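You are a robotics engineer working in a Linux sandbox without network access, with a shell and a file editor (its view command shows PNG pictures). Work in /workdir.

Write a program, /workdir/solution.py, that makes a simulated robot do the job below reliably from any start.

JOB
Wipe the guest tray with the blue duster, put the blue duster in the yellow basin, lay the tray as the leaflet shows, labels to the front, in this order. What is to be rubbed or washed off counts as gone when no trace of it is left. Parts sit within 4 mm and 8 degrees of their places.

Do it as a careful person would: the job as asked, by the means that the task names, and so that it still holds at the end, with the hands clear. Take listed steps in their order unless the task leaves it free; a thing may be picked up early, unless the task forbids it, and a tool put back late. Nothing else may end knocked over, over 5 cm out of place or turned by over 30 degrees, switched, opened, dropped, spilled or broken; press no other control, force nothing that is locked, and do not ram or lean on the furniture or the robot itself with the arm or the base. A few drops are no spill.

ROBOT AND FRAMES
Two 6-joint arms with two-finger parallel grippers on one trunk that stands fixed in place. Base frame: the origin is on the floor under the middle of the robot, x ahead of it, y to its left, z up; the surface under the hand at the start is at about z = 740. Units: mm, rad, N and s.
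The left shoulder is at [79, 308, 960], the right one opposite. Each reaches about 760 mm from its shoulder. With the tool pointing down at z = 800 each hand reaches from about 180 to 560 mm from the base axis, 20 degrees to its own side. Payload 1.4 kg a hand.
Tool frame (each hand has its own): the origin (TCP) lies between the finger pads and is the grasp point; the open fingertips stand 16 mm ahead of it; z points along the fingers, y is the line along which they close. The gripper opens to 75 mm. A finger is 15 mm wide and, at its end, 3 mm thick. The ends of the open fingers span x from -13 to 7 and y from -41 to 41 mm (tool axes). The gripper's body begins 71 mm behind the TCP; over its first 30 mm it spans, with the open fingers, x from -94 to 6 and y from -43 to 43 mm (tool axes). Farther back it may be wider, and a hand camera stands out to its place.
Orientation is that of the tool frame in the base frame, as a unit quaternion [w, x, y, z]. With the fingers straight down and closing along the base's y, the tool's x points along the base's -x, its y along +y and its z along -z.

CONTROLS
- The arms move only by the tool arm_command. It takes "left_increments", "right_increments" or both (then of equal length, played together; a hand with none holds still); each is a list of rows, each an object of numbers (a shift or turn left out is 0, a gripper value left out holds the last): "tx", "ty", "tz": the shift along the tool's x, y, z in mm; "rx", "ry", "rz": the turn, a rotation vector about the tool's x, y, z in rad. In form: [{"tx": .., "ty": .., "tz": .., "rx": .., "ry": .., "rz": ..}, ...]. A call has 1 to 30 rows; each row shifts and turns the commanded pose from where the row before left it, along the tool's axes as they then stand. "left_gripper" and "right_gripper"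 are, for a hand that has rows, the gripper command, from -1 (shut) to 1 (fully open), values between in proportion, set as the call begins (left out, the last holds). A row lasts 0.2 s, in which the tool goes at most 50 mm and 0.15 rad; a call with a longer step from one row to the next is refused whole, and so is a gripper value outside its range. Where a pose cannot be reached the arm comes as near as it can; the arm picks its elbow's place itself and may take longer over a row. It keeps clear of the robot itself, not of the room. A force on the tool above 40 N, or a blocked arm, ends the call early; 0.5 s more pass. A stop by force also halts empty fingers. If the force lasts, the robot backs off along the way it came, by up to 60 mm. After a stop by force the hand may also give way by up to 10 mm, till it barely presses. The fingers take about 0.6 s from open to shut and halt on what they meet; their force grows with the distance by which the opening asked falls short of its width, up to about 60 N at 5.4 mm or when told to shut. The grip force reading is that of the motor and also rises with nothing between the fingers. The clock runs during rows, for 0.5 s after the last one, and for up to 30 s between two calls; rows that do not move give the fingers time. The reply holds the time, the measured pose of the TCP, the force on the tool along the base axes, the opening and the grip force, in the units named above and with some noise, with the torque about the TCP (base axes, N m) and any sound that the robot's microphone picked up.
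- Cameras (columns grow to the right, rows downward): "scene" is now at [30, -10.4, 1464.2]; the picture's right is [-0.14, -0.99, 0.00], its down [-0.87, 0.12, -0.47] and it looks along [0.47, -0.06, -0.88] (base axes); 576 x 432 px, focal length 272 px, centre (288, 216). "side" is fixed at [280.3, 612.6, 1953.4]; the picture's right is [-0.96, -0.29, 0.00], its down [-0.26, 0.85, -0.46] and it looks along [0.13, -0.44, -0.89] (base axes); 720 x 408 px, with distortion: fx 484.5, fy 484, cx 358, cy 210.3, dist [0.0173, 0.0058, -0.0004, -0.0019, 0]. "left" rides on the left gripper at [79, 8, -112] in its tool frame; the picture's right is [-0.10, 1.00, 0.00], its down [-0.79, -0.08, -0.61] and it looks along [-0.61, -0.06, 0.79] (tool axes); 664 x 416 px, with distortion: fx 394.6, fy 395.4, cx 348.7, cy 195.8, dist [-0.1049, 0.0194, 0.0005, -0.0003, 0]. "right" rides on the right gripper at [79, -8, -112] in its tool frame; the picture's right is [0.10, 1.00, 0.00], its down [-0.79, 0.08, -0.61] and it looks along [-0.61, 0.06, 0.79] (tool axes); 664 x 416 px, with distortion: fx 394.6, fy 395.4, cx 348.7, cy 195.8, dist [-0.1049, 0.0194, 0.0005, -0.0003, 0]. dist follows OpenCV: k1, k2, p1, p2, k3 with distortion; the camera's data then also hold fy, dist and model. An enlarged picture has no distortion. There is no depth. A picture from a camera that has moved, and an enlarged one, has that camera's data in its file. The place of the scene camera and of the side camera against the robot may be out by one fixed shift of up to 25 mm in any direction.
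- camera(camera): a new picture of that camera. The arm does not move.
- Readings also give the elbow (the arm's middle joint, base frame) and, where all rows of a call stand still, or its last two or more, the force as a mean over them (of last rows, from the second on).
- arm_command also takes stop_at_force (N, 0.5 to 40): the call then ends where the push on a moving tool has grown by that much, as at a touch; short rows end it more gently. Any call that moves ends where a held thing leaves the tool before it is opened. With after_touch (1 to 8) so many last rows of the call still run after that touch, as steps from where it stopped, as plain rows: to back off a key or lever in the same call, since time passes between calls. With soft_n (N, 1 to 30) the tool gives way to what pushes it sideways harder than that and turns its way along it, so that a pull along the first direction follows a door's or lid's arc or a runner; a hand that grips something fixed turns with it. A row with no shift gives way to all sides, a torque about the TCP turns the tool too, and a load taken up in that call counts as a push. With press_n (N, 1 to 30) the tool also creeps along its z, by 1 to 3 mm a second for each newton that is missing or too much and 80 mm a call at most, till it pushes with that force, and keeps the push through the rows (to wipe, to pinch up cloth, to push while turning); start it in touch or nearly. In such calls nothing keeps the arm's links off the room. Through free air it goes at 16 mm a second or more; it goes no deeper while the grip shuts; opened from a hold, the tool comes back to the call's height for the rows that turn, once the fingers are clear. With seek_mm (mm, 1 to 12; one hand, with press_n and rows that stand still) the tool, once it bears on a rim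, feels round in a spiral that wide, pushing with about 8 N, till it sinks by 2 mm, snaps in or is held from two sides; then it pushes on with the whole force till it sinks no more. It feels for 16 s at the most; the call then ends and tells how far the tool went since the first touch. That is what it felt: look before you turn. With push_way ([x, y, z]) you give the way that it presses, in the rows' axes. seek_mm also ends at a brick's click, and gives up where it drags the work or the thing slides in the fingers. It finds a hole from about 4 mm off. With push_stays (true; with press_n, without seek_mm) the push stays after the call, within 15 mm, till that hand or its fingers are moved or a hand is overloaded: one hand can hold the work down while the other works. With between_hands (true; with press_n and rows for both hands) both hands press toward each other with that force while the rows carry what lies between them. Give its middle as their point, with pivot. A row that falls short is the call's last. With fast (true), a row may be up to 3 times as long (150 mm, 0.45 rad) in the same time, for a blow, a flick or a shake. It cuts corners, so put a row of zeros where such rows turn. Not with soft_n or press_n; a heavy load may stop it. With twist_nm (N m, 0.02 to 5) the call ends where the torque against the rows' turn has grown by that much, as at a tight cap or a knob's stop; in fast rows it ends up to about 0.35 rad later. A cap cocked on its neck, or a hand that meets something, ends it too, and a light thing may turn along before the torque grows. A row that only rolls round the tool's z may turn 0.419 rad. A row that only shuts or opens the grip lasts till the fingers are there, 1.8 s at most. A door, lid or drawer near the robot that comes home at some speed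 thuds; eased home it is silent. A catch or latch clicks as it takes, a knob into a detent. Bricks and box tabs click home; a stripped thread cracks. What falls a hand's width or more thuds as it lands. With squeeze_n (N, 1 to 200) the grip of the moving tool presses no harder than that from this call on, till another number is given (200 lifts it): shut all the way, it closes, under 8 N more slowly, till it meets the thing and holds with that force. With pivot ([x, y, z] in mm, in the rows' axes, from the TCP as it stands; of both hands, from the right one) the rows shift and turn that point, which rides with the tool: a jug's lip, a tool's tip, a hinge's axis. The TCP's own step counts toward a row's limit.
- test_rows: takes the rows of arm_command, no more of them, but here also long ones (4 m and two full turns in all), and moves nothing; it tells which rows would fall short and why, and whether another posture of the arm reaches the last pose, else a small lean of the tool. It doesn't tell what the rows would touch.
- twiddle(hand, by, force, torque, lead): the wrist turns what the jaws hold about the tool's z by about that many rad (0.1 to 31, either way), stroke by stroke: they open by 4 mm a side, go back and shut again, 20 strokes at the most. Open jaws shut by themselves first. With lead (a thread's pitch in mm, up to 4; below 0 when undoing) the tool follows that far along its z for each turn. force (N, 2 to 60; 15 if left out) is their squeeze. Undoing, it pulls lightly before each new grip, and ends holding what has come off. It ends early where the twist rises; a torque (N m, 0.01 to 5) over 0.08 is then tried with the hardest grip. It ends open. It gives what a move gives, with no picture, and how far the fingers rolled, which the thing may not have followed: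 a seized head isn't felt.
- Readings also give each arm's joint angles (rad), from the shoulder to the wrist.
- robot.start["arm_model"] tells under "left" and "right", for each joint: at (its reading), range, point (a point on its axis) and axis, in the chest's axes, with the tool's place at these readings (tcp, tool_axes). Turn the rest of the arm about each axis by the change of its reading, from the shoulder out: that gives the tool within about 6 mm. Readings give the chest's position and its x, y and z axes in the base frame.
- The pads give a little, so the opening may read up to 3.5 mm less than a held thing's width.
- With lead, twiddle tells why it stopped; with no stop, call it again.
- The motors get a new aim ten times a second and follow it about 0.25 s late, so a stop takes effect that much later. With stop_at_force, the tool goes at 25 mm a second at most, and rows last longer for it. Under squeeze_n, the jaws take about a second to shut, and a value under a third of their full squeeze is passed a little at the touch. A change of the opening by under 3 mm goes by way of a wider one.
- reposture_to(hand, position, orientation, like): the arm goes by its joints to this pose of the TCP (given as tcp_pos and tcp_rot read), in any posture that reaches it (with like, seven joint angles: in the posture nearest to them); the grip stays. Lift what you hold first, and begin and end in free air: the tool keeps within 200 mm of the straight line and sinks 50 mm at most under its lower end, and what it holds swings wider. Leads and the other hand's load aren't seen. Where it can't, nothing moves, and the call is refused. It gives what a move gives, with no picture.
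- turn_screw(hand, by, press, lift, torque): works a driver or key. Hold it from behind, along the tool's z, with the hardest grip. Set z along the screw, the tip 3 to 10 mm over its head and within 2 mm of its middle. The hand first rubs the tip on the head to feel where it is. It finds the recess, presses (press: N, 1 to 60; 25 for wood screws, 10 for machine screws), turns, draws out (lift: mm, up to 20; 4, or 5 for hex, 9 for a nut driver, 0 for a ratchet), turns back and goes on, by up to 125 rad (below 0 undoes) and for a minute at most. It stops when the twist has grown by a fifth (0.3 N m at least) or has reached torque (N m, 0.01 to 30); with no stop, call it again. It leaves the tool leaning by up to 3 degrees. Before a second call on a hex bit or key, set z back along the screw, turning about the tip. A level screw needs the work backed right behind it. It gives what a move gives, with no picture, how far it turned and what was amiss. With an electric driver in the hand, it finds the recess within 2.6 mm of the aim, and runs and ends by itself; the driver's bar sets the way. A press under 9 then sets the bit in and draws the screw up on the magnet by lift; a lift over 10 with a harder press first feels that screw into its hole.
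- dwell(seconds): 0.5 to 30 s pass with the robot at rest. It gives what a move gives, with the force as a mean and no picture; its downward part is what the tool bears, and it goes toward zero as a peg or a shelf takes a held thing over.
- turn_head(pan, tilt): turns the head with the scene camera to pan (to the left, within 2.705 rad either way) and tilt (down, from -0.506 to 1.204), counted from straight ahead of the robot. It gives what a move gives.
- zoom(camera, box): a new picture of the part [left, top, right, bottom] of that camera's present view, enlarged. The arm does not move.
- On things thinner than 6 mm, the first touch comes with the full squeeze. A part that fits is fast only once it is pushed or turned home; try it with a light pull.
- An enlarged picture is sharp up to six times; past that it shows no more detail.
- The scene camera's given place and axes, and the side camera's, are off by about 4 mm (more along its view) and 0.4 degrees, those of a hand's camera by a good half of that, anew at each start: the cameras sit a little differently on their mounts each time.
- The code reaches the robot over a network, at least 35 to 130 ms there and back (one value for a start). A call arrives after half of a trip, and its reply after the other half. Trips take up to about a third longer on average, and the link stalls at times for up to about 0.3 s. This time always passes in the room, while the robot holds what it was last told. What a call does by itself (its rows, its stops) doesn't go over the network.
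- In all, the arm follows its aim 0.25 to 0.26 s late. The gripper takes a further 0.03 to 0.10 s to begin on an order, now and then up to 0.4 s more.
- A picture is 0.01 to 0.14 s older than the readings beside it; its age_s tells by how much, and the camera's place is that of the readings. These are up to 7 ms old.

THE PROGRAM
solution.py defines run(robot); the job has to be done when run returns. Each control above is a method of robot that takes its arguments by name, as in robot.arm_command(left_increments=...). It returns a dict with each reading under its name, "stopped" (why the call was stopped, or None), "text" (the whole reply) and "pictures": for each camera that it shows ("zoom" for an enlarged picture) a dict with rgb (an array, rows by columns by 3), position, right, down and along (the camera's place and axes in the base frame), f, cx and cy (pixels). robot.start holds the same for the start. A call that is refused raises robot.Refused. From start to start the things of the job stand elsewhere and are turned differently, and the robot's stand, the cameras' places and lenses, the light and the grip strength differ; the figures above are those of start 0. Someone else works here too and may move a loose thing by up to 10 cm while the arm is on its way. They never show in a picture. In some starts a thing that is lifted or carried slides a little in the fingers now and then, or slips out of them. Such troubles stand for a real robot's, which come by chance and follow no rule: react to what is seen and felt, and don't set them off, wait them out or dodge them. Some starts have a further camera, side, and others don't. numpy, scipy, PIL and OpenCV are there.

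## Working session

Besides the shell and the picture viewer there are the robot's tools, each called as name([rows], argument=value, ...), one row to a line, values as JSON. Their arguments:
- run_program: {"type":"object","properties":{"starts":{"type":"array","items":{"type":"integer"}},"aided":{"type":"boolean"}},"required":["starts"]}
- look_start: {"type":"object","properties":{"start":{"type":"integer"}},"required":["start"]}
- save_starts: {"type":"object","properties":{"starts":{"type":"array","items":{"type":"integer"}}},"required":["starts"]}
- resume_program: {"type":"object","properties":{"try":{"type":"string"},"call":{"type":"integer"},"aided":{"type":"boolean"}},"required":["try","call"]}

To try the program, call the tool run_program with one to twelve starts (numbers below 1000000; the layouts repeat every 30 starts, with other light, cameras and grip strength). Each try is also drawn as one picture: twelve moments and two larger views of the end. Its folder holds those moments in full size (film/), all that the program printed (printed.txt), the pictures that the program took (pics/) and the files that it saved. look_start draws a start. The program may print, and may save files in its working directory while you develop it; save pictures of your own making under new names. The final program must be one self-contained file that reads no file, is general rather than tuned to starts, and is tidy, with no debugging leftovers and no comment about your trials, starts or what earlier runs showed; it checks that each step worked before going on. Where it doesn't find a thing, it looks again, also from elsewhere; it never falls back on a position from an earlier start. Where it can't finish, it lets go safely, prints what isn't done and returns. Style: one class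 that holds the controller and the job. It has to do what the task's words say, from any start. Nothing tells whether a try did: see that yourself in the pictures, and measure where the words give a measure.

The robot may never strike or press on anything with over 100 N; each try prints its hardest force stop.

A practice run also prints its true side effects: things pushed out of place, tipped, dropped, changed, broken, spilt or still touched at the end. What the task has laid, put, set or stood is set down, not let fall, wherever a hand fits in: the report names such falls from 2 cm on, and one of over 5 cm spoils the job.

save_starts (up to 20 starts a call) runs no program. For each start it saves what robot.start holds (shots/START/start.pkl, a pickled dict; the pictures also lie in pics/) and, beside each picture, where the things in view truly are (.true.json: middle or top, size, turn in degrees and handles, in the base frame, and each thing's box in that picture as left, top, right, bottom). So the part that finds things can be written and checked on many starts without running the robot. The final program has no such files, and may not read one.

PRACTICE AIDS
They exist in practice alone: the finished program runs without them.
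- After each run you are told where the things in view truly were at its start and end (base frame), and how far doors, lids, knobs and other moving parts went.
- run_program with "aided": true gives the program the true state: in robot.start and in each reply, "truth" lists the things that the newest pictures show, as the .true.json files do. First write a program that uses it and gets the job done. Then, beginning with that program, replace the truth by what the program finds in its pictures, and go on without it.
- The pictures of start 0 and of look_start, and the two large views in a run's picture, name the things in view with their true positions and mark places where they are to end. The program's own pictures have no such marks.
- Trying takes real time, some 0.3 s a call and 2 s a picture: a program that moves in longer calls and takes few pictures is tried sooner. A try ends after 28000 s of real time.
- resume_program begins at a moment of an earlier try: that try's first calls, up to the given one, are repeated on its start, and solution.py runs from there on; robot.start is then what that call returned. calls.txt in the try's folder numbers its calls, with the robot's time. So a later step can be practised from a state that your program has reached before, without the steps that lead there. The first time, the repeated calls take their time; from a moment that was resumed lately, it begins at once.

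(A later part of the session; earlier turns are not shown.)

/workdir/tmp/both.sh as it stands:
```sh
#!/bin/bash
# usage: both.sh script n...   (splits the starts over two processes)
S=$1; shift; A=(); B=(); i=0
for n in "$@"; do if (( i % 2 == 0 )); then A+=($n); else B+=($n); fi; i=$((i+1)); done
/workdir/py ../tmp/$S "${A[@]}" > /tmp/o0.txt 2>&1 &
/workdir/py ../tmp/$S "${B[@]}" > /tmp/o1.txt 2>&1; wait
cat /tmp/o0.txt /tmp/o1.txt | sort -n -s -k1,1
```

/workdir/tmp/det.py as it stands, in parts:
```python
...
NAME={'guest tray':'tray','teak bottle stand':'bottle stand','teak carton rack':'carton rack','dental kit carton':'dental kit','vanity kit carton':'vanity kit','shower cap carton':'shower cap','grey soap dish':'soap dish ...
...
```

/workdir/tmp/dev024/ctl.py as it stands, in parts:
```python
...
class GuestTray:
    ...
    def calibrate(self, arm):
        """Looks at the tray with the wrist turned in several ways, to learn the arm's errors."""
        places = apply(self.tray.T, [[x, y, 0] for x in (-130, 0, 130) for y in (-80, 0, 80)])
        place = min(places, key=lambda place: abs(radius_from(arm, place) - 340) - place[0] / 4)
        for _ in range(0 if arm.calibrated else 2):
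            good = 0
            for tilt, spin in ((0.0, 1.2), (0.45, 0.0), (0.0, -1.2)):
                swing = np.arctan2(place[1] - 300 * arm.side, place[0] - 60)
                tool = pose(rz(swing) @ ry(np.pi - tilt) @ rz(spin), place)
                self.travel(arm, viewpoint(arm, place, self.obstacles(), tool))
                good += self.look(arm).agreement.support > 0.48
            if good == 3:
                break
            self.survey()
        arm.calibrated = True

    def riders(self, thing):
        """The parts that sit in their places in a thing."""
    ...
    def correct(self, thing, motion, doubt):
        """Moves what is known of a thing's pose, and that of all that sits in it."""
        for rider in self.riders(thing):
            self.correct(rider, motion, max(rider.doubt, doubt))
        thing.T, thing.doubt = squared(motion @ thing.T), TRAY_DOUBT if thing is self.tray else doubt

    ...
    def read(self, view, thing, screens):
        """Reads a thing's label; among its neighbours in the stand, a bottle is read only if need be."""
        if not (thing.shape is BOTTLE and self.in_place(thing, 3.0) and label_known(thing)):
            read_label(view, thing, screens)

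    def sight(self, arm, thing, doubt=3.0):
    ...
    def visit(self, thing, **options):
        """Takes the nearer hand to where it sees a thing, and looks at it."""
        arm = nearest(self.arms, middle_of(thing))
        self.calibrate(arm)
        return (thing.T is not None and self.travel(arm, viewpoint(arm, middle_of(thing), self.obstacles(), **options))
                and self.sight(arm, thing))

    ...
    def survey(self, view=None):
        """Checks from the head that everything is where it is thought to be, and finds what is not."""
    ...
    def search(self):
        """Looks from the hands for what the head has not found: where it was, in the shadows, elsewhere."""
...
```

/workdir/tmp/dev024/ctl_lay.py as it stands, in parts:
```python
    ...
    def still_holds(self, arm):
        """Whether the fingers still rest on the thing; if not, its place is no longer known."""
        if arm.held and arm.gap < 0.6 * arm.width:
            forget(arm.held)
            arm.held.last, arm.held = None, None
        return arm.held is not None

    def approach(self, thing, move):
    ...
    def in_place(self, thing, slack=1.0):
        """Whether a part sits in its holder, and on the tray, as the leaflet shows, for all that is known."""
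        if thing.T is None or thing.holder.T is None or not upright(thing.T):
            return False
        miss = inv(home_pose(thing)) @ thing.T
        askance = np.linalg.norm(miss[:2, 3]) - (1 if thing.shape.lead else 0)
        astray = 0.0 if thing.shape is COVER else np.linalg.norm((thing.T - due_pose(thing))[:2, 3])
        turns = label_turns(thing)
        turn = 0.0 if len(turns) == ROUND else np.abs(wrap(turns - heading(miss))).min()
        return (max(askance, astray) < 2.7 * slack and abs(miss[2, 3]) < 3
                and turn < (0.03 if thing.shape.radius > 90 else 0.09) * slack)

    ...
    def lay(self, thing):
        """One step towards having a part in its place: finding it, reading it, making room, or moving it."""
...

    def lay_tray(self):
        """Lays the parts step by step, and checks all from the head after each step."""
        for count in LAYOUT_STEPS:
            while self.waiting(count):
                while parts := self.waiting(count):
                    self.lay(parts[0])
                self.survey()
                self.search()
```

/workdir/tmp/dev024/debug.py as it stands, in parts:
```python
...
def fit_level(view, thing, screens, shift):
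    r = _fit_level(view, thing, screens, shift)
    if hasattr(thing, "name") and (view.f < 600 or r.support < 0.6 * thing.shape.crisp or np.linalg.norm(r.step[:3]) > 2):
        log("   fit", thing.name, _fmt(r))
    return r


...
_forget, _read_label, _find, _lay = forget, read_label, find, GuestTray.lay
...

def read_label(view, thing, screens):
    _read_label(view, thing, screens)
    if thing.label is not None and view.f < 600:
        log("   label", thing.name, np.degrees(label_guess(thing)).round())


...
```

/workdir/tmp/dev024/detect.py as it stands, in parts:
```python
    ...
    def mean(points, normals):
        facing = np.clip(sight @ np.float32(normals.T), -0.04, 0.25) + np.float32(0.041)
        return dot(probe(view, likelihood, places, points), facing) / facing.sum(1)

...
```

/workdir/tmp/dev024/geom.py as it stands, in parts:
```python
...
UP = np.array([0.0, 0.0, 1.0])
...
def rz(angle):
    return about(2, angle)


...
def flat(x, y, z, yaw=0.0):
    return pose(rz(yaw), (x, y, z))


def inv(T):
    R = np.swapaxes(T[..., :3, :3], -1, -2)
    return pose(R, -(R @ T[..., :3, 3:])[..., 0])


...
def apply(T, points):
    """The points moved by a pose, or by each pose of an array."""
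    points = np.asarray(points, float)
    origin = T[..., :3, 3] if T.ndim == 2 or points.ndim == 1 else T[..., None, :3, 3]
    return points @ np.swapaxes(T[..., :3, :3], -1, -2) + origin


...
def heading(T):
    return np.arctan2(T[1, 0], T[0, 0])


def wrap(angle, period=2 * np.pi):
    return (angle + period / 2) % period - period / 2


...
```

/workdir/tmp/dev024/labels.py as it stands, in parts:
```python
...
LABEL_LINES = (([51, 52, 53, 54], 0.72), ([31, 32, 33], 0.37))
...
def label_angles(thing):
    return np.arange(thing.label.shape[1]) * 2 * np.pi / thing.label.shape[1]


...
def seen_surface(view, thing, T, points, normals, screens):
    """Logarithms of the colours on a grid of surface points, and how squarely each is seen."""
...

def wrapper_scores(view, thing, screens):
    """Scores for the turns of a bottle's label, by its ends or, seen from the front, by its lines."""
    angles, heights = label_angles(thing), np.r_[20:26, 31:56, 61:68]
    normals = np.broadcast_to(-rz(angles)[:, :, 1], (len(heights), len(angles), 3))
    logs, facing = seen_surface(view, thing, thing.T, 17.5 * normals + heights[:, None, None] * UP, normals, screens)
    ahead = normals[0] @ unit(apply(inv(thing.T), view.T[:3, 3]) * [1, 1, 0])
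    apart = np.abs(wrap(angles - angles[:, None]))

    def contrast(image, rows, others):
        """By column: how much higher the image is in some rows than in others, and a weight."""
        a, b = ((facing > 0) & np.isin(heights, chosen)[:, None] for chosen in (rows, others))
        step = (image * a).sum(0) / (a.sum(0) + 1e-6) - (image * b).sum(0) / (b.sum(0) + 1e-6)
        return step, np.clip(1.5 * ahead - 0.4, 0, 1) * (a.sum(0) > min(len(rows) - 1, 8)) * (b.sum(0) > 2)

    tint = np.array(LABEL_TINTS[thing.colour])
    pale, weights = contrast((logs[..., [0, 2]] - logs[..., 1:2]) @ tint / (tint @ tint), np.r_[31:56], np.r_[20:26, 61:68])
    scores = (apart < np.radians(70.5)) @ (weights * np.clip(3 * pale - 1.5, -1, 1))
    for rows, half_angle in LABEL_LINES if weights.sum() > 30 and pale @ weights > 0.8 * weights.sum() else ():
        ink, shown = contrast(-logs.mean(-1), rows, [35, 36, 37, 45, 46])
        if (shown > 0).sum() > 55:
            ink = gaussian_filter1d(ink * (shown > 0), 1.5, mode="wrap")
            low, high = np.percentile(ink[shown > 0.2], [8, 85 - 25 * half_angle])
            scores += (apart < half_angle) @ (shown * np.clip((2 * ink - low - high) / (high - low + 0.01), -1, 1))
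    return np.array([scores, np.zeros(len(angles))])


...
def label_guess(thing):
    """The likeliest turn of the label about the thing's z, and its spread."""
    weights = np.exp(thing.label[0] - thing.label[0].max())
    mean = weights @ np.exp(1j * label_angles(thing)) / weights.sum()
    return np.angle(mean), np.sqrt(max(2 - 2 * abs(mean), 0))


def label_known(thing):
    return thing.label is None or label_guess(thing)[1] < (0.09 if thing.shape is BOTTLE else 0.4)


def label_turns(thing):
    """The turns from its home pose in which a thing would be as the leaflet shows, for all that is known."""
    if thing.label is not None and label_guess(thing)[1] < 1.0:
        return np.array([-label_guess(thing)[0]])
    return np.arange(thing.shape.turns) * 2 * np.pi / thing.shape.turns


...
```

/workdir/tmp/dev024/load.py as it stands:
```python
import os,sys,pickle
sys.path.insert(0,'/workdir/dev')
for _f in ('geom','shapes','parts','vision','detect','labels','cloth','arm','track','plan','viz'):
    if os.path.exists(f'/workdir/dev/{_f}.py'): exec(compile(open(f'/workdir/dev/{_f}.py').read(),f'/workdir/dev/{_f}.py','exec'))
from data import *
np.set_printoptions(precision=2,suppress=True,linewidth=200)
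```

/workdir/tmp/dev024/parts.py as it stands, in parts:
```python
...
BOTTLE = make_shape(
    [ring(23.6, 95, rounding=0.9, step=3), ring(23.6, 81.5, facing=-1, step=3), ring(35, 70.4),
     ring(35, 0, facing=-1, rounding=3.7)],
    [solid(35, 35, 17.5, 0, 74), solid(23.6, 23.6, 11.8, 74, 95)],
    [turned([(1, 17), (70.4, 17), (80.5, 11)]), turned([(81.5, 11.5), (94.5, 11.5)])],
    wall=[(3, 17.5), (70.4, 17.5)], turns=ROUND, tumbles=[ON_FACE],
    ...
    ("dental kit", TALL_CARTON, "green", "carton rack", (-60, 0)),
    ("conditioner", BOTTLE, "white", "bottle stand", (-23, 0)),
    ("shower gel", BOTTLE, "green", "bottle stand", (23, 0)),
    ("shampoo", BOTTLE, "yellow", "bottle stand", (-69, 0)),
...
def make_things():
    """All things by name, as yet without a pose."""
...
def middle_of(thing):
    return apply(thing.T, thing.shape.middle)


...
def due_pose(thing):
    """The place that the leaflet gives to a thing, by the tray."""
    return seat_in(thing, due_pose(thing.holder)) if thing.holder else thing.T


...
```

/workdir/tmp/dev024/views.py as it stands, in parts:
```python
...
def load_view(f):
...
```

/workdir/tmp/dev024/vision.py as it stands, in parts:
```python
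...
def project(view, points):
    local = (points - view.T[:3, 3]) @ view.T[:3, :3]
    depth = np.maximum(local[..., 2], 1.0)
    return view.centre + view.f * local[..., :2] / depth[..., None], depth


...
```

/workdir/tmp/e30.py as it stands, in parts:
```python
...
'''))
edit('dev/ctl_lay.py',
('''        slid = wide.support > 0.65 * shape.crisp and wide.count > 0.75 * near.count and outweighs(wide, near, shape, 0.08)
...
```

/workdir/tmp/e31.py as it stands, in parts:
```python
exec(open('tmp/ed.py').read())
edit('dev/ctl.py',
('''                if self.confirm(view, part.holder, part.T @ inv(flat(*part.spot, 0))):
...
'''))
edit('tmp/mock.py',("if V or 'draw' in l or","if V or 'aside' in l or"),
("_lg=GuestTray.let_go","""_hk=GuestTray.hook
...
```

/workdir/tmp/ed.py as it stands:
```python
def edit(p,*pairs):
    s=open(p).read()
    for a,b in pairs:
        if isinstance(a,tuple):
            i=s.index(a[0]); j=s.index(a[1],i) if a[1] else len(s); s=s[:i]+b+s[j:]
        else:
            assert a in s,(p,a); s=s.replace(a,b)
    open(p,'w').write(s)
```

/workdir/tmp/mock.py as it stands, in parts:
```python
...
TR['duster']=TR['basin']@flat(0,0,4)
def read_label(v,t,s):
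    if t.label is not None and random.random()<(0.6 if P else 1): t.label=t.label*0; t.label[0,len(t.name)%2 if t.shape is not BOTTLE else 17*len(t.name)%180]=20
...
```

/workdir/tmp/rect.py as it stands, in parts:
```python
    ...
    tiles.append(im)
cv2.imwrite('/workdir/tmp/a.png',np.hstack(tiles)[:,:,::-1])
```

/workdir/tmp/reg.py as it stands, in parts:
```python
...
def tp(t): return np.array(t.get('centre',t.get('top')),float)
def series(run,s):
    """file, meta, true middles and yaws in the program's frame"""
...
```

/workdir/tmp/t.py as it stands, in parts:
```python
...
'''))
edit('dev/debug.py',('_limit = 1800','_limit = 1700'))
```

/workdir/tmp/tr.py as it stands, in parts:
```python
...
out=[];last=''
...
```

```bash
cd /workdir && for s in 55 34 45; do echo "== $s"; grep -nE "LAID (shampoo|body lotion)|label (shampoo|body lotion)|lay\( (shampoo|body)" runs/024_start$s/trace.txt | cut -c1-120 | tr '\n' ';'; echo; done
```

```text
== 55
636:lay( shampoo );640:   label shampoo [110.   3.];645:   label shampoo [109.   2.];648:   label shampoo [109.   2.];684: LAID shampoo [-1.4  1.3  0. ] due [0.1 1.5] 0.8;692:lay( body lotion );696:   label body lotion [-116.    1.];699:   label body lotion [-116.    1.];715:   label body lotion [-116.    1.];717: NOT LAID body lotion [-419.5 -124.5   -9. ] due [-130.7  417.7] 93.0;718:lay( body lotion );722:   label body lotion [-116.    1.];725:   label body lotion [-115.    1.];753: LAID body lotion [ 1.4 -0.7  0. ] due [-0.8 -1. ] 0.2;992:   label body lotion [-114.    2.];996:lay( body lotion );1005:   label body lotion [-112.    2.];1008:   label body lotion [-110.    3.];1045: LAID body lotion [ 1.7 -1.1  0. ] due [-2.3 -1.6] 0.6;
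== 34
571:lay( shampoo );576:   label shampoo [-131.    1.];579:   label shampoo [-131.    1.];626: LAID shampoo [ 0.6 -1.2 -0. ] due [ 0.5 -0. ] 0.5;634:lay( body lotion );638:   label body lotion [67.  2.];643:   label body lotion [66.  2.];646:   label body lotion [66.  1.];683: LAID body lotion [0.6 1.  0. ] due [0.3 0.4] 0.1;
== 45
642:lay( shampoo );646:   label shampoo [-179.    2.];651:   label shampoo [-179.    2.];654:   label shampoo [-179.    1.];688: LAID shampoo [-0.4  1.1  0. ] due [0.9 0.3] 0.8;689:lay( body lotion );693:   label body lotion [-4.  1.];696:   label body lotion [-3.  1.];710:   label body lotion [-3.  1.];712: NOT LAID body lotion [ 30.6 -74.7  -5. ] due [-72.8 -33.4] 24.9;713:lay( body lotion );720:   label body lotion [-3.  1.];723:   label body lotion [-3.  1.];750: LAID body lotion [ 0.5 -0.4  0. ] due [ 0.3 -0.9] 0.6;964:   label body lotion [-3.  1.];968:lay( body lotion );974:   label body lotion [-3.  1.];977:   label body lotion [-3.  1.];1009: LAID body lotion [-0.1  1.3 -0. ] due [ 0.1 -0.1] 0.3;
```

```bash
cd /workdir && cat > tmp/byaw.py <<'E'
from reg import *
run=sys.argv[1]
for a in sys.argv[2:]:
    s,n=a.split(':'); n=n.replace('_',' '); last=None; print('==',a)
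    for f,m,true in series(run,s):
        if n in true:
            t=true[n]; T=m['tool']@m['grip'] if m.get('held')==n else m['things'][n]
            row=np.r_[t.p,np.degrees(t.yaw),t.tilt,np.degrees(wrap(t.yaw-heading(T)))]
            if last is None or np.abs(row-last).max()>0.9: print(os.path.basename(f)[:24],'H'*(m.get('held')==n),row.round(1), 'tool tilt',np.degrees(np.arccos(-m['tool'][2,2])).round() if 'tool' in m else ''); last=row
E
./py ../tmp/byaw.py 024 55:shampoo 34:shampoo 45:body_lotion 47:shampoo 36:shower_gel
```

```text
== 55:shampoo
v002_scene.jpg  [377.6 349.6 787.  108.5   0.  108.5] tool tilt 
v116_left_shampoo.jpg H [407.1 168.8 907.  -84.5   0.  113.1] tool tilt 0.0
v117_left_shampoo.jpg H [411.  171.9 821.  -84.5  10.  113.8] tool tilt 10.0
v118_left_shampoo.jpg H [406.1 167.8 798.  -81.5   1.  116.5] tool tilt 0.0
v119_left_shampoo.jpg H [408.1 169.8 798.  -81.5   1.  116.1] tool tilt 1.0
v120_left_shampoo.jpg  [408.  170.8 797.  -81.5   0.  116.1] tool tilt 1.0
v177_left_body_lotion.jp  [408.1 169.8 797.  -82.5   0.  115.8] tool tilt 8.0
v196_left_soap_dish.jpg  [407.1 169.8 797.  -81.5   0.  117. ] tool tilt 31.0
== 34:shampoo
v002_scene.jpg  [ 503.6  546.6  787.  -133.1    0.  -133.1] tool tilt 
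v106_left_shampoo.jpg H [ 419.   180.7  909.   -99.1    1.  -136.9] tool tilt 9.0
v107_left_shampoo.jpg H [ 418.   186.7  822.  -100.1   10.  -136.9] tool tilt 3.0
v108_left_shampoo.jpg H [ 417.   181.7  799.  -100.1    0.  -137.2] tool tilt 10.0
v109_left_shampoo.jpg H [ 416.   180.7  799.  -100.1    0.  -136.7] tool tilt 9.0
v111_left_shampoo.jpg H [ 416.   179.7  800.  -100.1    0.  -136.7] tool tilt 9.0
v112_left_shampoo.jpg  [ 416.   179.7  797.  -100.1    0.  -136.7] tool tilt 9.0
== 45:body_lotion
v002_scene.jpg  [594.  490.4 787.   -3.1   0.   -3.1] tool tilt 
v122_left_body_lotion.jp H [353.7 -60.  823.  -63.1   1.   -3.3] tool tilt 30.0
v123_left_body_lotion.jp  [356.7 -61.  791.  -64.1   0.   -4.1] tool tilt 31.0
v126_right_body_lotion.j H [429.8 -29.2 905.  -89.1   1.   -3.6] tool tilt 15.0
v127_right_body_lotion.j H [426.8 -32.2 820.  -88.1  10.   -3.6] tool tilt 22.0
v128_right_body_lotion.j H [428.8 -28.2 798.  -88.1   0.   -3.4] tool tilt 15.0
v129_right_body_lotion.j  [428.8 -28.2 797.  -89.1   0.   -4.4] tool tilt 15.0
v161_right_body_lotion.j H [ 803.2 -290.1  804.   -36.1   64.    -6.5] tool tilt 64.0
v162_scene.jpg  [ 709.2 -289.8  892.   -35.1   61.    49.8] tool tilt 
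v163_right_body_lotion.j H [ 460.7 -464.3  806.    -4.1    1.    -4.4] tool tilt 1.0
v164_right_body_lotion.j  [ 458.7 -466.2  787.    -4.1    0.    -3.9] tool tilt 0.0
v167_right_body_lotion.j H [428.8 -31.2 907.  -94.1   0.   -8.9] tool tilt 5.0
v168_right_body_lotion.j H [424.8 -32.2 823.  -93.1  11.   -8.2] tool tilt 14.0
v169_right_body_lotion.j H [426.8 -28.2 798.  -94.1   0.   -8.8] tool tilt 5.0
v170_right_body_lotion.j H [427.8 -28.2 798.  -94.1   0.   -8.4] tool tilt 5.0
v171_right_body_lotion.j  [427.8 -28.2 797.  -94.1   0.   -8.4] tool tilt 5.0
== 47:shampoo
v002_scene.jpg  [ 490.1  619.6  787.  -118.6    0.  -118.6] tool tilt 
v118_left_shampoo.jpg H [ 404.8  235.   905.   -95.6    0.  -119.4] tool tilt 15.0
v119_left_shampoo.jpg H [ 403.8  240.   822.   -95.6   11.  -118.9] tool tilt 5.0
v120_left_shampoo.jpg H [ 403.8  237.   800.   -96.6    0.  -119.9] tool tilt 15.0
v121_left_shampoo.jpg  [ 403.8  237.   797.   -96.6    0.  -119.9] tool tilt 16.0
== 36:shower_gel
v002_scene.jpg  [438.4 110.6 787.  108.4   0.  108.4] tool tilt 
v100_left_shower_gel.jpg H [340.7 -82.  909.  -93.6   0.  108.5] tool tilt 10.0
v101_left_shower_gel.jpg H [335.8 -84.1 821.  -93.6  11.  109.3] tool tilt 5.0
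v102_left_shower_gel.jpg H [338.8 -84.1 798.  -93.6   0.  108.6] tool tilt 10.0
v103_left_shower_gel.jpg H [339.8 -85.1 798.  -95.6   0.  108.5] tool tilt 10.0
v104_left_shower_gel.jpg H [339.8 -85.1 798.  -94.6   0.  108.5] tool tilt 10.0
v106_left_shower_gel.jpg H [339.8 -85.1 798.  -95.6   0.  107.9] tool tilt 10.0
v107_left_shower_gel.jpg  [339.8 -85.1 797.  -94.6   0.  108.1] tool tilt 10.0
v113_left_shampoo.jpg  [339.8 -86.1 797.  -94.6   0.  107.7] tool tilt 5.0
v125_right_body_lotion.j  [340.8 -86.  797.  -94.6   0.  107.4] tool tilt 0.0
```

```bash
cd /workdir && cat > tmp/lab7.py <<'E'
from reg import *
import collections
rows=[]
for a in sys.argv[1:]:
    run,s=a.split(':')
    for f,m,true in series(run,s):
        for n in ('shampoo','conditioner','shower gel','body lotion'):
            if n not in true or not f.endswith(n.replace(' ','_')+'.jpg'): continue
            t=true[n]
            if np.linalg.norm(t.err)>6 or t.tilt>15: continue
            v,W,_,st=load_view(f); b=W[n]; held=m.get('held')==n
            scr=v.screens[:-1] if held else v.screens
            sc=wrapper_scores(v,b,scr)[0]; ang=label_angles(b); ta=wrap(t.yaw-heading(b.T))
            d=wrap(ang-ta); w=np.exp(sc-sc[np.abs(d)<.35].max()-0.5*(d/0.2)**2*0)*(np.abs(d)<.35); w/=w.sum(); mu=w@d; sd=np.sqrt(w@(d-mu)**2)
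            eye=apply(inv(b.T),v.T[:3,3]); az=wrap(np.arctan2(eye[1],eye[0])+np.pi/2-ta)
            z=middle_of(b)[2]; kind=('hover' if z>850 else 'entry' if z>810 else 'seat') if held else 'stand' if z>794 else 'free'
            rows.append((kind,n,np.degrees(mu),np.degrees(sd),np.degrees(az),np.linalg.norm(eye),f))
pickle.dump(rows,open(f'/workdir/tmp/lab7_{os.getpid()}.pkl','wb'))
E
rm -f tmp/lab7_*.pkl; tmp/both.sh lab7.py $(for s in 31 32 33 34 35 36 40 41 44 45 47 55; do echo 024:$s; done); cat > tmp/lab8.py <<'E'
import pickle,glob,numpy as np
R=sum((pickle.load(open(f,'rb')) for f in glob.glob('/workdir/tmp/lab7_*.pkl')),[])
for k in ('free','hover','entry','seat','stand'):
    for n in ('shampoo','conditioner','shower gel','body lotion'):
        r=np.array([x[2:6] for x in R if x[0]==k and x[1]==n]); c=r[r[:,1]<3]
        print(k,n[:8],len(r),'conf',len(c),'mean',c[:,0].mean().round(1) if len(c) else '', 'abs pct',np.percentile(np.abs(c[:,0]),[50,80,95,100]).round(1) if len(c) else '','az',np.percentile(r[:,2],[5,50,95]).round())
E
python3 tmp/lab8.py
```

```text
free shampoo 37 conf 3 mean 0.6 abs pct [1.  1.2 1.3 1.4] az [-169.   68.  107.]
free conditio 32 conf 1 mean 1.4 abs pct [1.4 1.4 1.4 1.4] az [-159.  -83.  155.]
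free shower g 35 conf 5 mean -0.1 abs pct [0.3 0.4 0.5 0.6] az [-134.  -82.   65.]
free body lot 45 conf 6 mean -0.5 abs pct [1.  1.3 1.9 2.1] az [-160.  -64.   78.]
hover shampoo 12 conf 2 mean 0.1 abs pct [0.2 0.3 0.3 0.3] az [-97.  67.  95.]Traceback (most recent call last):
  File "/workdir/tmp/lab8.py", line 5, in <module>
    r=np.array([x[2:6] for x in R if x[0]==k and x[1]==n]); c=r[r[:,1]<3]
                                                                ~^^^^^
IndexError: too many indices for array: array is 1-dimensional, but 2 were indexed
```

```bash
cd /workdir && cat > tmp/lab8.py <<'E'
import pickle,glob,numpy as np
R=sum((pickle.load(open(f,'rb')) for f in glob.glob('/workdir/tmp/lab7_*.pkl')),[])
for k in ('free','hover','entry','seat','stand'):
    for n in ('shampoo','conditioner','shower gel','body lotion'):
        r=np.array([x[2:6] for x in R if x[0]==k and x[1]==n]).reshape(-1,4); c=r[r[:,1]<4.5]
        if len(r): print(k,n[:8],len(r),'conf',len(c),'mean',c[:,0].mean().round(1) if len(c) else '', 'abs pct',np.percentile(np.abs(c[:,0]),[50,80,95,100]).round(1) if len(c) else '','sd',np.percentile(r[:,1],[10,50,90]).round(1),'|az|',np.percentile(abs(r[:,2]),[5,50,95]).round())
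print([(int(x[4]),round(x[2]),round(x[3])) for x in sorted(R,key=lambda x:abs(x[4])) if x[0] in('seat',)])
E
python3 tmp/lab8.py
```

```text
free shampoo 37 conf 30 mean 0.5 abs pct [1.1 1.9 2.4 2.8] sd [ 3.   3.2 11.5] |az| [ 57.  82. 171.]
free conditio 32 conf 13 mean 0.1 abs pct [1.4 4.1 5.7 7.5] sd [ 3.2  7.  11.5] |az| [ 35. 106. 166.]
free shower g 35 conf 17 mean 0.4 abs pct [0.4 0.7 1.5 2.6] sd [ 3.   5.1 10.5] |az| [ 37.  83. 134.]
free body lot 45 conf 31 mean 0.2 abs pct [0.9 1.3 2.1 2.6] sd [ 3.   3.3 11.5] |az| [ 10.  69. 160.]
hover shampoo 12 conf 5 mean -0.1 abs pct [1.  2.5 2.6 2.6] sd [3.1 5.5 6.5] |az| [ 58.  71. 107.]
hover shower g 12 conf 4 mean 1.4 abs pct [1.1 1.8 2.5 2.8] sd [ 3.1  6.2 11.1] |az| [ 62. 108. 139.]
hover body lot 14 conf 9 mean 0.7 abs pct [2.2 2.8 3.2 3.3] sd [3.1 4.  7.1] |az| [ 58.  74. 122.]
entry shampoo 12 conf 5 mean 0.0 abs pct [1.9 2.8 3.1 3.2] sd [ 3.3  4.8 11. ] |az| [ 58.  71. 106.]
entry conditio 24 conf 8 mean 0.5 abs pct [0.9 1.1 1.5 1.7] sd [ 3.1  7.3 11.5] |az| [ 28. 116. 172.]
entry shower g 12 conf 3 mean 1.8 abs pct [1.2 2.4 3.  3.2] sd [ 3.2  6.3 11.5] |az| [ 61. 108. 138.]
entry body lot 16 conf 11 mean 0.7 abs pct [1.4 2.  2.5 2.7] sd [3.  3.4 7. ] |az| [ 50.  70. 123.]
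seat shampoo 27 conf 12 mean -0.9 abs pct [ 1.   2.3  7.8 13.7] sd [ 3.   5.6 11.5] |az| [ 57.  71. 109.]
seat conditio 27 conf 6 mean 0.7 abs pct [1.6 3.  3.1 3.1] sd [ 3.1  9.  11.5] |az| [ 19. 123. 173.]
seat shower g 37 conf 8 mean 2.0 abs pct [ 1.2  1.3 11.7 17.3] sd [ 3.   7.4 11.5] |az| [ 56. 111. 152.]
seat body lot 33 conf 20 mean -0.6 abs pct [0.7 2.  3.  3.3] sd [ 3.1  3.6 11. ] |az| [ 52.  70. 123.]
stand shampoo 13 conf 9 mean -10.3 abs pct [15.3 16.4 16.8 16.9] sd [ 3.2  4.  10.4] |az| [ 56.  72. 107.]
stand conditio 13 conf 4 mean 2.2 abs pct [ 3.7  8.3 12.7 14.2] sd [ 3.6  7.3 11.5] |az| [ 45. 108. 168.]
stand shower g 14 conf 3 mean 5.6 abs pct [ 0.7  9.9 14.5 16. ] sd [ 3.4  5.7 11.5] |az| [ 62.  93. 136.]
stand body lot 19 conf 8 mean 0.4 abs pct [1.9 3.4 3.5 3.6] sd [ 3.6  5.  11.5] |az| [ 60.  70. 122.]
[(5, 0, 2), (18, 0, 9), (18, 4, 10), (19, 7, 9), (35, 1, 2), (51, -3, 4), (51, -2, 3), (55, 2, 3), (-55, 0, 3), (-56, 0, 3), (-56, -1, 3), (56, -8, 5), (-56, -1, 3), (-56, -1, 3), (57, -14, 4), (-60, 0, 4), (-61, -1, 5), (-62, -1, 3), (-62, 0, 3), (-62, 0, 3), (-62, -1, 3), (63, -9, 6), (63, -10, 6), (-64, 3, 4), (-65, 1, 3), (65, 0, 12), (66, 0, 12), (-66, -1, 3), (-66, -1, 3), (-66, -4, 7), (67, -8, 6), (67, -3, 4), (-68, 0, 3), (-69, 0, 3), (69, -8, 6), (69, -9, 6), (-70, -1, 5), (70, -6, 6), (70, -6, 7), (-70, -6, 7), (71, 1, 3), (71, 1, 3), (71, 1, 3), (71, -1, 4), (-74, 14, 5), (-75, -7, 7), (-75, -6, 8), (-75, 2, 3), (-75, 17, 2), (-75, 1, 3), (-76, -8, 7), (-76, -5, 7), (77, 0, 3), (78, -2, 4), (78, -2, 4), (78, -2, 3), (78, 0, 3), (78, -2, 4), (-81, -6, 8), (-81, -4, 9), (81, -3, 3), (82, 1, 11), (82, 1, 11), (-82, 3, 4), (-84, 1, 3), (-84, 1, 12), (-88, 0, 3), (-88, 1, 3), (-91, -1, 3), (-91, 0, 3), (-91, 0, 3), (-104, 1, 4), (-104, 1, 4), (-105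, -1, 12), (-108, -11, 5), (109, 0, 12), (109, 0, 12), (109, 1, 12), (-110, 13, 5), (-110, 6, 9), (-110, 7, 8), (-110, 9, 6), (-110, 11, 5), (-110, 4, 10), (-111, 9, 7), (-111, 6, 8), (-115, 8, 6), (-115, 9, 6), (-115, 8, 6), (-120, -1, 12), (-120, -1, 12), (-121, 2, 11), (-121, 0, 12), (-121, 0, 12), (-122, 10, 6), (-122, 10, 7), (-124, 5, 9), (-126, 9, 6), (-127, 9, 7), (-127, 9, 7), (-127, 9, 7), (-127, 9, 7), (-128, 7, 8), (-128, 7, 8), (-128, 6, 8), (-139, 5, 9), (-139, 5, 9), (-143, 1, 11), (-143, 1, 11), (-143, 1, 11), (-151, 0, 12), (-151, 0, 12), (-152, 0, 12), (-152, -1, 12), (-152, -1, 12), (-161, 1, 12), (-162, 0, 12), (165, 0, 12), (165, 0, 12), (-171, 0, 12), (-173, 0, 12), (-173, 0, 12), (-173, 0, 12), (-174, 0, 12)]
```

```bash
cd /workdir && cat > tmp/lab9.py <<'E'
from reg import *
rows=[]
for a in sys.argv[1:]:
    run,s=a.split(':')
    for f,m,true in series(run,s):
        v=None
        for n in ('shampoo','conditioner','shower gel','body lotion'):
            if n not in true or m.get('held')==n or m['things'][n][2,3]<747: continue
            t=true[n]; T=m['things'][n]
            if np.linalg.norm(t.err)>6 or t.tilt>5: continue
            ta=wrap(t.yaw-heading(T)); eye=apply(inv(T),m['T'][:3,3]); az=wrap(np.arctan2(eye[1],eye[0])+np.pi/2-ta)
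            if abs(az)>0.75: continue
            if v is None: v,W,_,st=load_view(f)
            b=W[n]; r=fit_level(v,b,v.screens,1.5)
            if r.count<25: continue
            v2=Record(**{**vars(v),'T':inv(r.motion)@v.T})
            sc=wrapper_scores(v2,b,v.screens)[0]; ang=label_angles(b)
            d=wrap(ang-ta); w=np.exp(sc-sc[np.abs(d)<.35].max())*(np.abs(d)<.35); w/=w.sum(); mu=w@d; sd=np.sqrt(w@(d-mu)**2)
            rows.append(('scene' if 'scene' in f else 'hand',n,np.degrees(mu),np.degrees(sd),np.degrees(az),np.linalg.norm(eye),np.degrees(np.arcsin((eye[2]-45)/np.linalg.norm(eye-[0,0,45]))),r.support,f))
pickle.dump(rows,open(f'/workdir/tmp/lab7_{os.getpid()}.pkl','wb'))
E
rm -f tmp/lab7_*.pkl; tmp/both.sh lab9.py $(for s in 31 32 33 34 35 36 40 41 44 45 47 55; do echo 024:$s; done); cat > tmp/lab10.py <<'E'
import pickle,glob,numpy as np
R=sum((pickle.load(open(f,'rb')) for f in glob.glob('/workdir/tmp/lab7_*.pkl')),[])
for k,sel in (('scene',lambda x:x[0]=='scene'),('hand az<20 el<50',lambda x:x[0]=='hand' and abs(x[4])<20 and x[6]<50),('hand az<20 el>50',lambda x:x[0]=='hand' and abs(x[4])<20 and x[6]>=50),('hand az>20',lambda x:x[0]=='hand' and abs(x[4])>=20)):
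    for n in ('shampoo','conditioner','shower gel','body lotion'):
        r=np.array([x[2:8] for x in R if sel(x) and x[1]==n]).reshape(-1,6); c=r[r[:,1]<3.5]
        if len(r): print(k,n[:8],len(r),'conf',len(c),'mean',c[:,0].mean().round(1) if len(c) else '', 'abs pct',np.percentile(np.abs(c[:,0]),[50,80,95,100]).round(1) if len(c) else '','sd',np.percentile(r[:,1],[10,50,90]).round(1),'dist',np.median(r[:,3]).round())
E
python3 tmp/lab10.py
```

```text
scene shampoo 39 conf 0 mean  abs pct  sd [5.1 5.9 8.4] dist 805.0
scene conditio 40 conf 20 mean -0.2 abs pct [0.6 1.  1.3 1.4] sd [1.5 3.4 9.4] dist 801.0
scene shower g 39 conf 0 mean  abs pct  sd [ 6.4  8.9 11.9] dist 797.0
scene body lot 37 conf 5 mean -0.6 abs pct [0.7 0.8 0.9 0.9] sd [ 1.6  9.9 11.2] dist 791.0
hand az<20 el<50 conditio 9 conf 3 mean -2.2 abs pct [2.6 3.3 3.6 3.8] sd [ 1.7  7.7 10.5] dist 317.0
hand az<20 el<50 shower g 7 conf 6 mean -0.9 abs pct [0.8 1.2 1.3 1.4] sd [1.5 1.6 6. ] dist 264.0
hand az<20 el<50 body lot 2 conf 0 mean  abs pct  sd [ 7.7  9.4 11.1] dist 250.0
hand az<20 el>50 shampoo 4 conf 0 mean  abs pct  sd [10.8 11.5 11.5] dist 185.0
hand az<20 el>50 conditio 3 conf 0 mean  abs pct  sd [11.5 11.5 12.2] dist 273.0
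hand az<20 el>50 shower g 10 conf 0 mean  abs pct  sd [11.5 11.5 11.5] dist 202.0
hand az<20 el>50 body lot 4 conf 0 mean  abs pct  sd [ 8.2 10.4 11.5] dist 201.0
hand az>20 shampoo 6 conf 5 mean -1.5 abs pct [1.4 2.  2.  2. ] sd [1.6 1.7 6.8] dist 326.0
hand az>20 conditio 57 conf 21 mean -4.0 abs pct [ 2.   4.4 18.1 18.2] sd [ 1.7  4.  11.5] dist 192.0
hand az>20 shower g 24 conf 0 mean  abs pct  sd [ 3.7 11.5 11.5] dist 218.0
hand az>20 body lot 9 conf 3 mean 0.8 abs pct [0.9 1.2 1.3 1.4] sd [ 1.7  4.6 11.1] dist 252.0
```

```bash
cd /workdir && cat > tmp/lab11.py <<'E'
from reg import *
R=sum((pickle.load(open(f,'rb')) for f in glob.glob('/workdir/tmp/lab7_*.pkl')),[])
cols=[]
for n in ('shampoo','conditioner','shower gel','body lotion'):
    c=[x for x in R if x[1]==n and x[0]=='scene'][::12][:3]+sorted([x for x in R if x[1]==n and x[0]=='hand' and x[6]<52],key=lambda x:abs(x[4]))[:4]
    tiles=[]
    for x in c:
        v,W,m,st=load_view(x[-1]); b=W[n]; r=fit_level(v,b,v.screens,1.5); T=r.motion@b.T
        eye=apply(inv(T),v.T[:3,3]); ta=np.arctan2(eye[1],eye[0])+np.pi/2-np.radians(x[4])
        ang=ta+np.radians(np.arange(-80,80,0.5)); h=np.arange(64,22,-0.333)
        normals=np.broadcast_to(-rz(ang)[:,:,1],(len(h),len(ang),3))
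        logs,fac=seen_surface(v,b,T,17.5*normals+h[:,None,None]*UP,normals,v.screens)
        im=np.exp(logs); im=(im*200/np.percentile(im,90)).clip(0,255).astype(np.uint8); im[fac==0]//=2; im[:8,160]=(255,0,0)
        im=np.ascontiguousarray(im); cv2.putText(im,f'{x[0]} az{x[4]:.0f} el{x[6]:.0f} d{x[5]:.0f} e{x[2]:.0f} sd{x[3]:.0f}',(2,120),0,.4,(255,0,0)); tiles.append(im)
    tiles+=[0*tiles[0]]*(7-len(tiles)); cols.append(np.vstack(tiles))
cv2.imwrite('/workdir/tmp/a.png',np.hstack(cols)[:,:,::-1])
E
./py ../tmp/lab11.py
```

```text
(no output)
```

View /workdir/tmp/a.png

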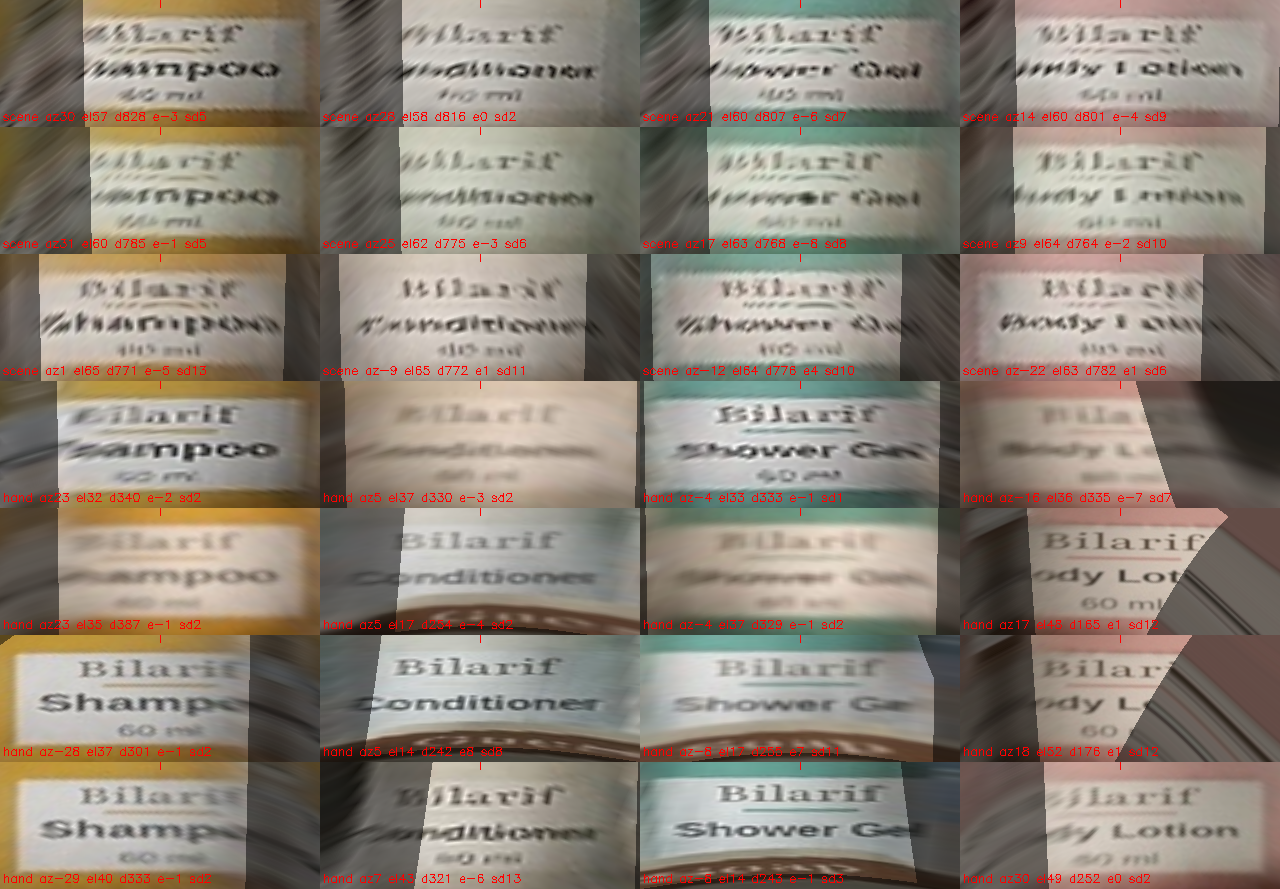

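```bash
cd /workdir && cat > tmp/e32.py <<'E'
exec(open('tmp/ed.py').read())
edit('dev/labels.py',
('''def wrapper_scores(view, thing, screens):
    """Scores for the turns of a bottle's label, by its ends or, seen from the front, by its lines."""
''','''def wrapper_scores(view, thing, screens, in_row=False):
    """Scores for the turns of a bottle's label, by its ends or, seen from the front, by its lines.

    In the row of its neighbours, where its turn is roughly known, only the lines can be trusted.
    """
'''),
('''    for rows, half_angle in LABEL_LINES if weights.sum() > 30 and pale @ weights > 0.8 * weights.sum() else ():
''','''    frontal = weights.sum() > 30 and pale @ weights > 0.8 * weights.sum()
    if in_row:
        scores, frontal = 0 * scores, ahead[thing.label[0].argmax()] > 0.8
    for rows, half_angle in LABEL_LINES if frontal else ():
'''))
edit('tmp/lab9.py',("            sc=wrapper_scores(v2,b,v.screens)[0]; ang=label_angles(b)\n","            ang=label_angles(b); b.label[0]=-np.abs(wrap(ang-ta)); sc=wrapper_scores(v2,b,v.screens,True)[0]\n"))
E
python3 tmp/e32.py; rm -f tmp/lab7_*.pkl; tmp/both.sh lab9.py $(for s in 31 32 33 34 35 36 40 41 44 45 47 55; do echo 024:$s; done); python3 tmp/lab10.py; python3 - <<'E'
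import pickle,glob,numpy as np
R=sum((pickle.load(open(f,'rb')) for f in glob.glob('/workdir/tmp/lab7_*.pkl')),[])
for x in R:
    if x[3]<6 and abs(x[2])>3: print(x[0],x[1],np.round(x[2:8],1),x[8][-32:])
E
```

```text
scene shampoo 39 conf 36 mean -0.6 abs pct [0.6 1.  1.1 1.2] sd [1.6 1.8 2.3] dist 805.0
scene conditio 40 conf 40 mean -0.7 abs pct [0.7 1.1 1.3 1.4] sd [1.5 1.7 2.1] dist 801.0
scene shower g 39 conf 39 mean -0.6 abs pct [0.7 1.2 1.4 1.6] sd [1.4 1.6 1.8] dist 797.0
scene body lot 37 conf 37 mean -0.5 abs pct [0.7 0.9 1.  1. ] sd [1.5 1.6 1.7] dist 791.0
hand az<20 el<50 conditio 9 conf 4 mean -2.4 abs pct [2.2 3.6 4.3 4.6] sd [ 1.7 11.5 11.6] dist 317.0
hand az<20 el<50 shower g 7 conf 7 mean -1.2 abs pct [1.  1.5 2.2 2.5] sd [1.5 1.6 2.8] dist 264.0
hand az<20 el<50 body lot 2 conf 0 mean  abs pct  sd [11.5 11.5 11.5] dist 250.0
hand az<20 el>50 shampoo 4 conf 1 mean -1.6 abs pct [1.6 1.6 1.6 1.6] sd [ 4.5 11.5 11.5] dist 185.0
hand az<20 el>50 conditio 3 conf 0 mean  abs pct  sd [11.5 11.5 11.5] dist 273.0
hand az<20 el>50 shower g 10 conf 2 mean -0.6 abs pct [0.6 0.7 0.7 0.7] sd [ 1.6 11.5 11.5] dist 202.0
hand az<20 el>50 body lot 4 conf 0 mean  abs pct  sd [11.5 11.5 11.5] dist 201.0
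hand az>20 shampoo 6 conf 5 mean -1.3 abs pct [1.3 2.2 2.5 2.6] sd [1.7 1.9 7.1] dist 326.0
hand az>20 conditio 57 conf 11 mean -1.0 abs pct [1.  1.6 1.7 1.8] sd [ 2.1 11.5 12.1] dist 192.0
hand az>20 shower g 24 conf 2 mean -0.1 abs pct [0.2 0.2 0.2 0.2] sd [11.5 11.5 11.5] dist 218.0
hand az>20 body lot 9 conf 4 mean 0.2 abs pct [0.6 0.7 0.8 0.8] sd [ 1.9 11.5 11.5] dist 252.0
hand conditioner [ -6.3   4.6 -37.3 319.6  34.5   0.7] tart40/v113_left_body_lotion.jpg
hand conditioner [ -4.6   2.3   5.3 253.9  16.8   0.7] s/024_start34/v125_left_soap.jpg
```

```bash
cd /workdir && cat > tmp/e33.py <<'E'
exec(open('tmp/ed.py').read())
edit('dev/labels.py',
('''def read_label(view, thing, screens):''','''def read_label(view, thing, screens, in_row=False):'''),
('''wrapper_scores(view, thing, screens)
''','''wrapper_scores(view, thing, screens, in_row)
'''),
('''def label_turns(thing):''','''def loosen_label(thing):
    """Allows for a bottle having rolled a little between the fingers."""
    if thing.shape is BOTTLE and label_known(thing):
        thing.label[0] = -0.5 * (wrap(label_angles(thing) - label_guess(thing)[0]) / 0.075) ** 2


def label_turns(thing):'''))
edit('dev/ctl.py',
('''        """Reads a thing's label; among its neighbours in the stand, a bottle is read only if need be."""
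        if not (thing.shape is BOTTLE and self.in_place(thing, 3.0) and label_known(thing)):
            read_label(view, thing, screens)
''','''        read_label(view, thing, screens, thing.shape is BOTTLE and self.in_place(thing, 4.0) and label_known(thing))
'''))
edit('dev/ctl_lay.py',
('''        arm.held = None
        self.correct(''','''        arm.held = None
        loosen_label(thing)
        self.correct('''),
('else 0.09) * slack','else 0.075) * slack'),
('''    def lay_tray(self):''','''    def check_labels(self):
        """Looks from the front at those bottles in the stand whose turn the head has not made out."""
        for part in self.parts:
            if part.shape is BOTTLE and self.in_place(part, 4.0) and label_guess(part)[1] > 0.055:
                self.visit(part, outlooks=(190 * UP - 190 * self.tray.T[:3, 1],))

    def lay_tray(self):'''),
('''                self.survey()
                self.search()
''','''                self.survey()
                self.search()
                self.check_labels()
''') if 0 else ('''                    self.lay(parts[0])
                self.survey()
                self.search()''','''                    self.lay(parts[0])
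                self.survey()
                self.search()
                self.check_labels()'''))
edit('dev/debug.py',('''def read_label(view, thing, screens):
    _read_label(view, thing, screens)
    if thing.label is not None and view.f < 600:''','''def read_label(view, thing, screens, in_row=False):
    _read_label(view, thing, screens, in_row)
    if thing.label is not None and (view.f < 600 or in_row):'''))
edit('tmp/mock.py',('def read_label(v,t,s):','def read_label(v,t,s,r=0):'))
E
python3 tmp/e33.py; cat > tmp/ends.py <<'E'
# ends.py RUN starts : true end errors in the tray's frame (from the last aided truth)
from reg import *
run=sys.argv[1]; W=make_things(); allE=[]
for s in sys.argv[2:]:
    F=sorted(glob.glob(f'/workdir/runs/{run}_start{s}/v*scene.pkl')); m=pickle.load(open(F[-1],'rb')); tr={NAME[k]:v for k,v in m['truth'].items() if k in NAME}
    E0=m['things']['tray']; y=np.radians(tr['tray']['yaw']); y=heading(E0)+wrap(y-heading(E0),np.pi); W['tray'].T=flat(*tp(tr['tray'])[:2],740,y); out=[]
    for n,t in tr.items():
        ks=[k for k in W if W[k].holder and (k==n or n in('coaster','glass') and k.endswith(n))]
        if not ks: continue
        e,k=min((np.linalg.norm(due_pose(W[k])[:2,3]-tp(t)[:2]),k) for k in ks)
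        d=0 if n in('coaster','glass') else np.degrees(wrap(np.radians(t['yaw'])-y,2*np.pi if W[k].label is not None else np.pi))
        allE.append((k,e,d))
        if e>2.6 or abs(d)>4: out.append(f'{k} {e:.1f}mm {d:.0f}deg')
    print(s,*out,sep=' | ')
print(np.percentile([a[1] for a in allE],[50,90,99]).round(1))
E
./py ../tmp/ends.py 024 31 32 33 34 35 36 40 41 44 45 47 55; cat tmp/tr.py
```

```text
31
32
33
34 | shampoo 0.8mm -7deg | dental kit 2.8mm 1deg
35 | shower gel 3.0mm -1deg | soap dish 3.3mm 0deg
36 | shower gel 1.0mm -4deg
40
41
44
45 | body lotion 1.2mm -5deg
47
55 | shampoo 1.4mm 8deg | dental kit 2.8mm -1deg | soap 3.2mm 0deg
[1.1 2.  3.1]
import re,sys
run,s=sys.argv[1:3]
a=int(sys.argv[3]) if len(sys.argv)>3 else 0
b=int(sys.argv[4]) if len(sys.argv)>4 else 10**9
L=open(f'/workdir/runs/{run}_start{s}/trace.txt').read().split('\n')
out=[];last=''
for i,l in enumerate(L,1):
    if not a<=i<=b: continue
    m=re.match(r'  look (v\d+)|  overview (v\d+)',l)
    if m: last=m.group(1) or m.group(2)
    t=None
    if l.startswith('lay('): t=f'\n{i} {l[5:-2].upper()}:'
    elif l.startswith('take('): t='T['+re.sub(r'take\( [a-z ]+ <| to \[.*','',l).replace('cost ','c').replace('left','L').replace('right','R').replace('set aside','aside')+']'
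    elif l.startswith('put('): t='P['+('lay' if '<lay' in l else 'aside')+']'
    elif 'take -> False' in l: t='Tx'+last
    elif 'enter -> False' in l: t='ex'
    elif 'enter -> True' in l: t='E'
    elif 'inspect -> False' in l: t='ix'+last
    elif 'sight -> False' in l: t='sx'+last
    elif l.startswith('survey'): t='S'
    elif l.startswith('visit'): t='V'
    elif 'FORGET' in l: t='F('+l.split('FORGET ')[1].split(' [')[0]+last+')'
    elif 'LYING' in l: t='LYING'+last
    elif 'LAID' in l: t=('NOT' if 'NOT' in l else 'OK')+re.sub(r'\s+',' ',l[l.index('['):]).replace('. ',' ')+last
    elif l.startswith('give_back'): t='GIVEBACK'
    elif 'left the' in l or 'slip' in l or 'thud' in l.lower(): t='<<'+l[-60:]+'>>'
    if t: out.append(t)
print(' '.join(out))
```

```bash
cd /workdir && cat > tmp/endpics.py <<'E'
# endpics.py RUN starts : the tray in the last head picture of each start
from views import *
run=sys.argv[1]; tiles=[]
for s in sys.argv[2:]:
    v,W,m,st=load_view(sorted(glob.glob(f'/workdir/runs/{run}_start{s}/v*scene.jpg'))[-1])
    px=project(v,apply(W['tray'].T,[0,0,50]))[0]; S=0.72
    M=np.array([[S,0,210-S*px[0]],[0,S,170-S*px[1]]]); im=cv2.warpAffine(v.rgb*190/np.percentile(v.rgb,98),M,(420,340),flags=cv2.INTER_AREA).clip(0,255).astype(np.uint8)
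    cv2.putText(im,s,(3,16),0,.6,(255,0,0),2); tiles.append(im)
tiles+=[0*tiles[0]]*(-len(tiles)%3)
cv2.imwrite('/workdir/tmp/a.png',np.vstack([np.hstack(tiles[k:k+3]) for k in range(0,len(tiles),3)])[:,:,::-1])
E
./py ../tmp/endpics.py 024 31 32 33 34 35 36 40 41 44 45 47 55
```

```text
(no output)
```

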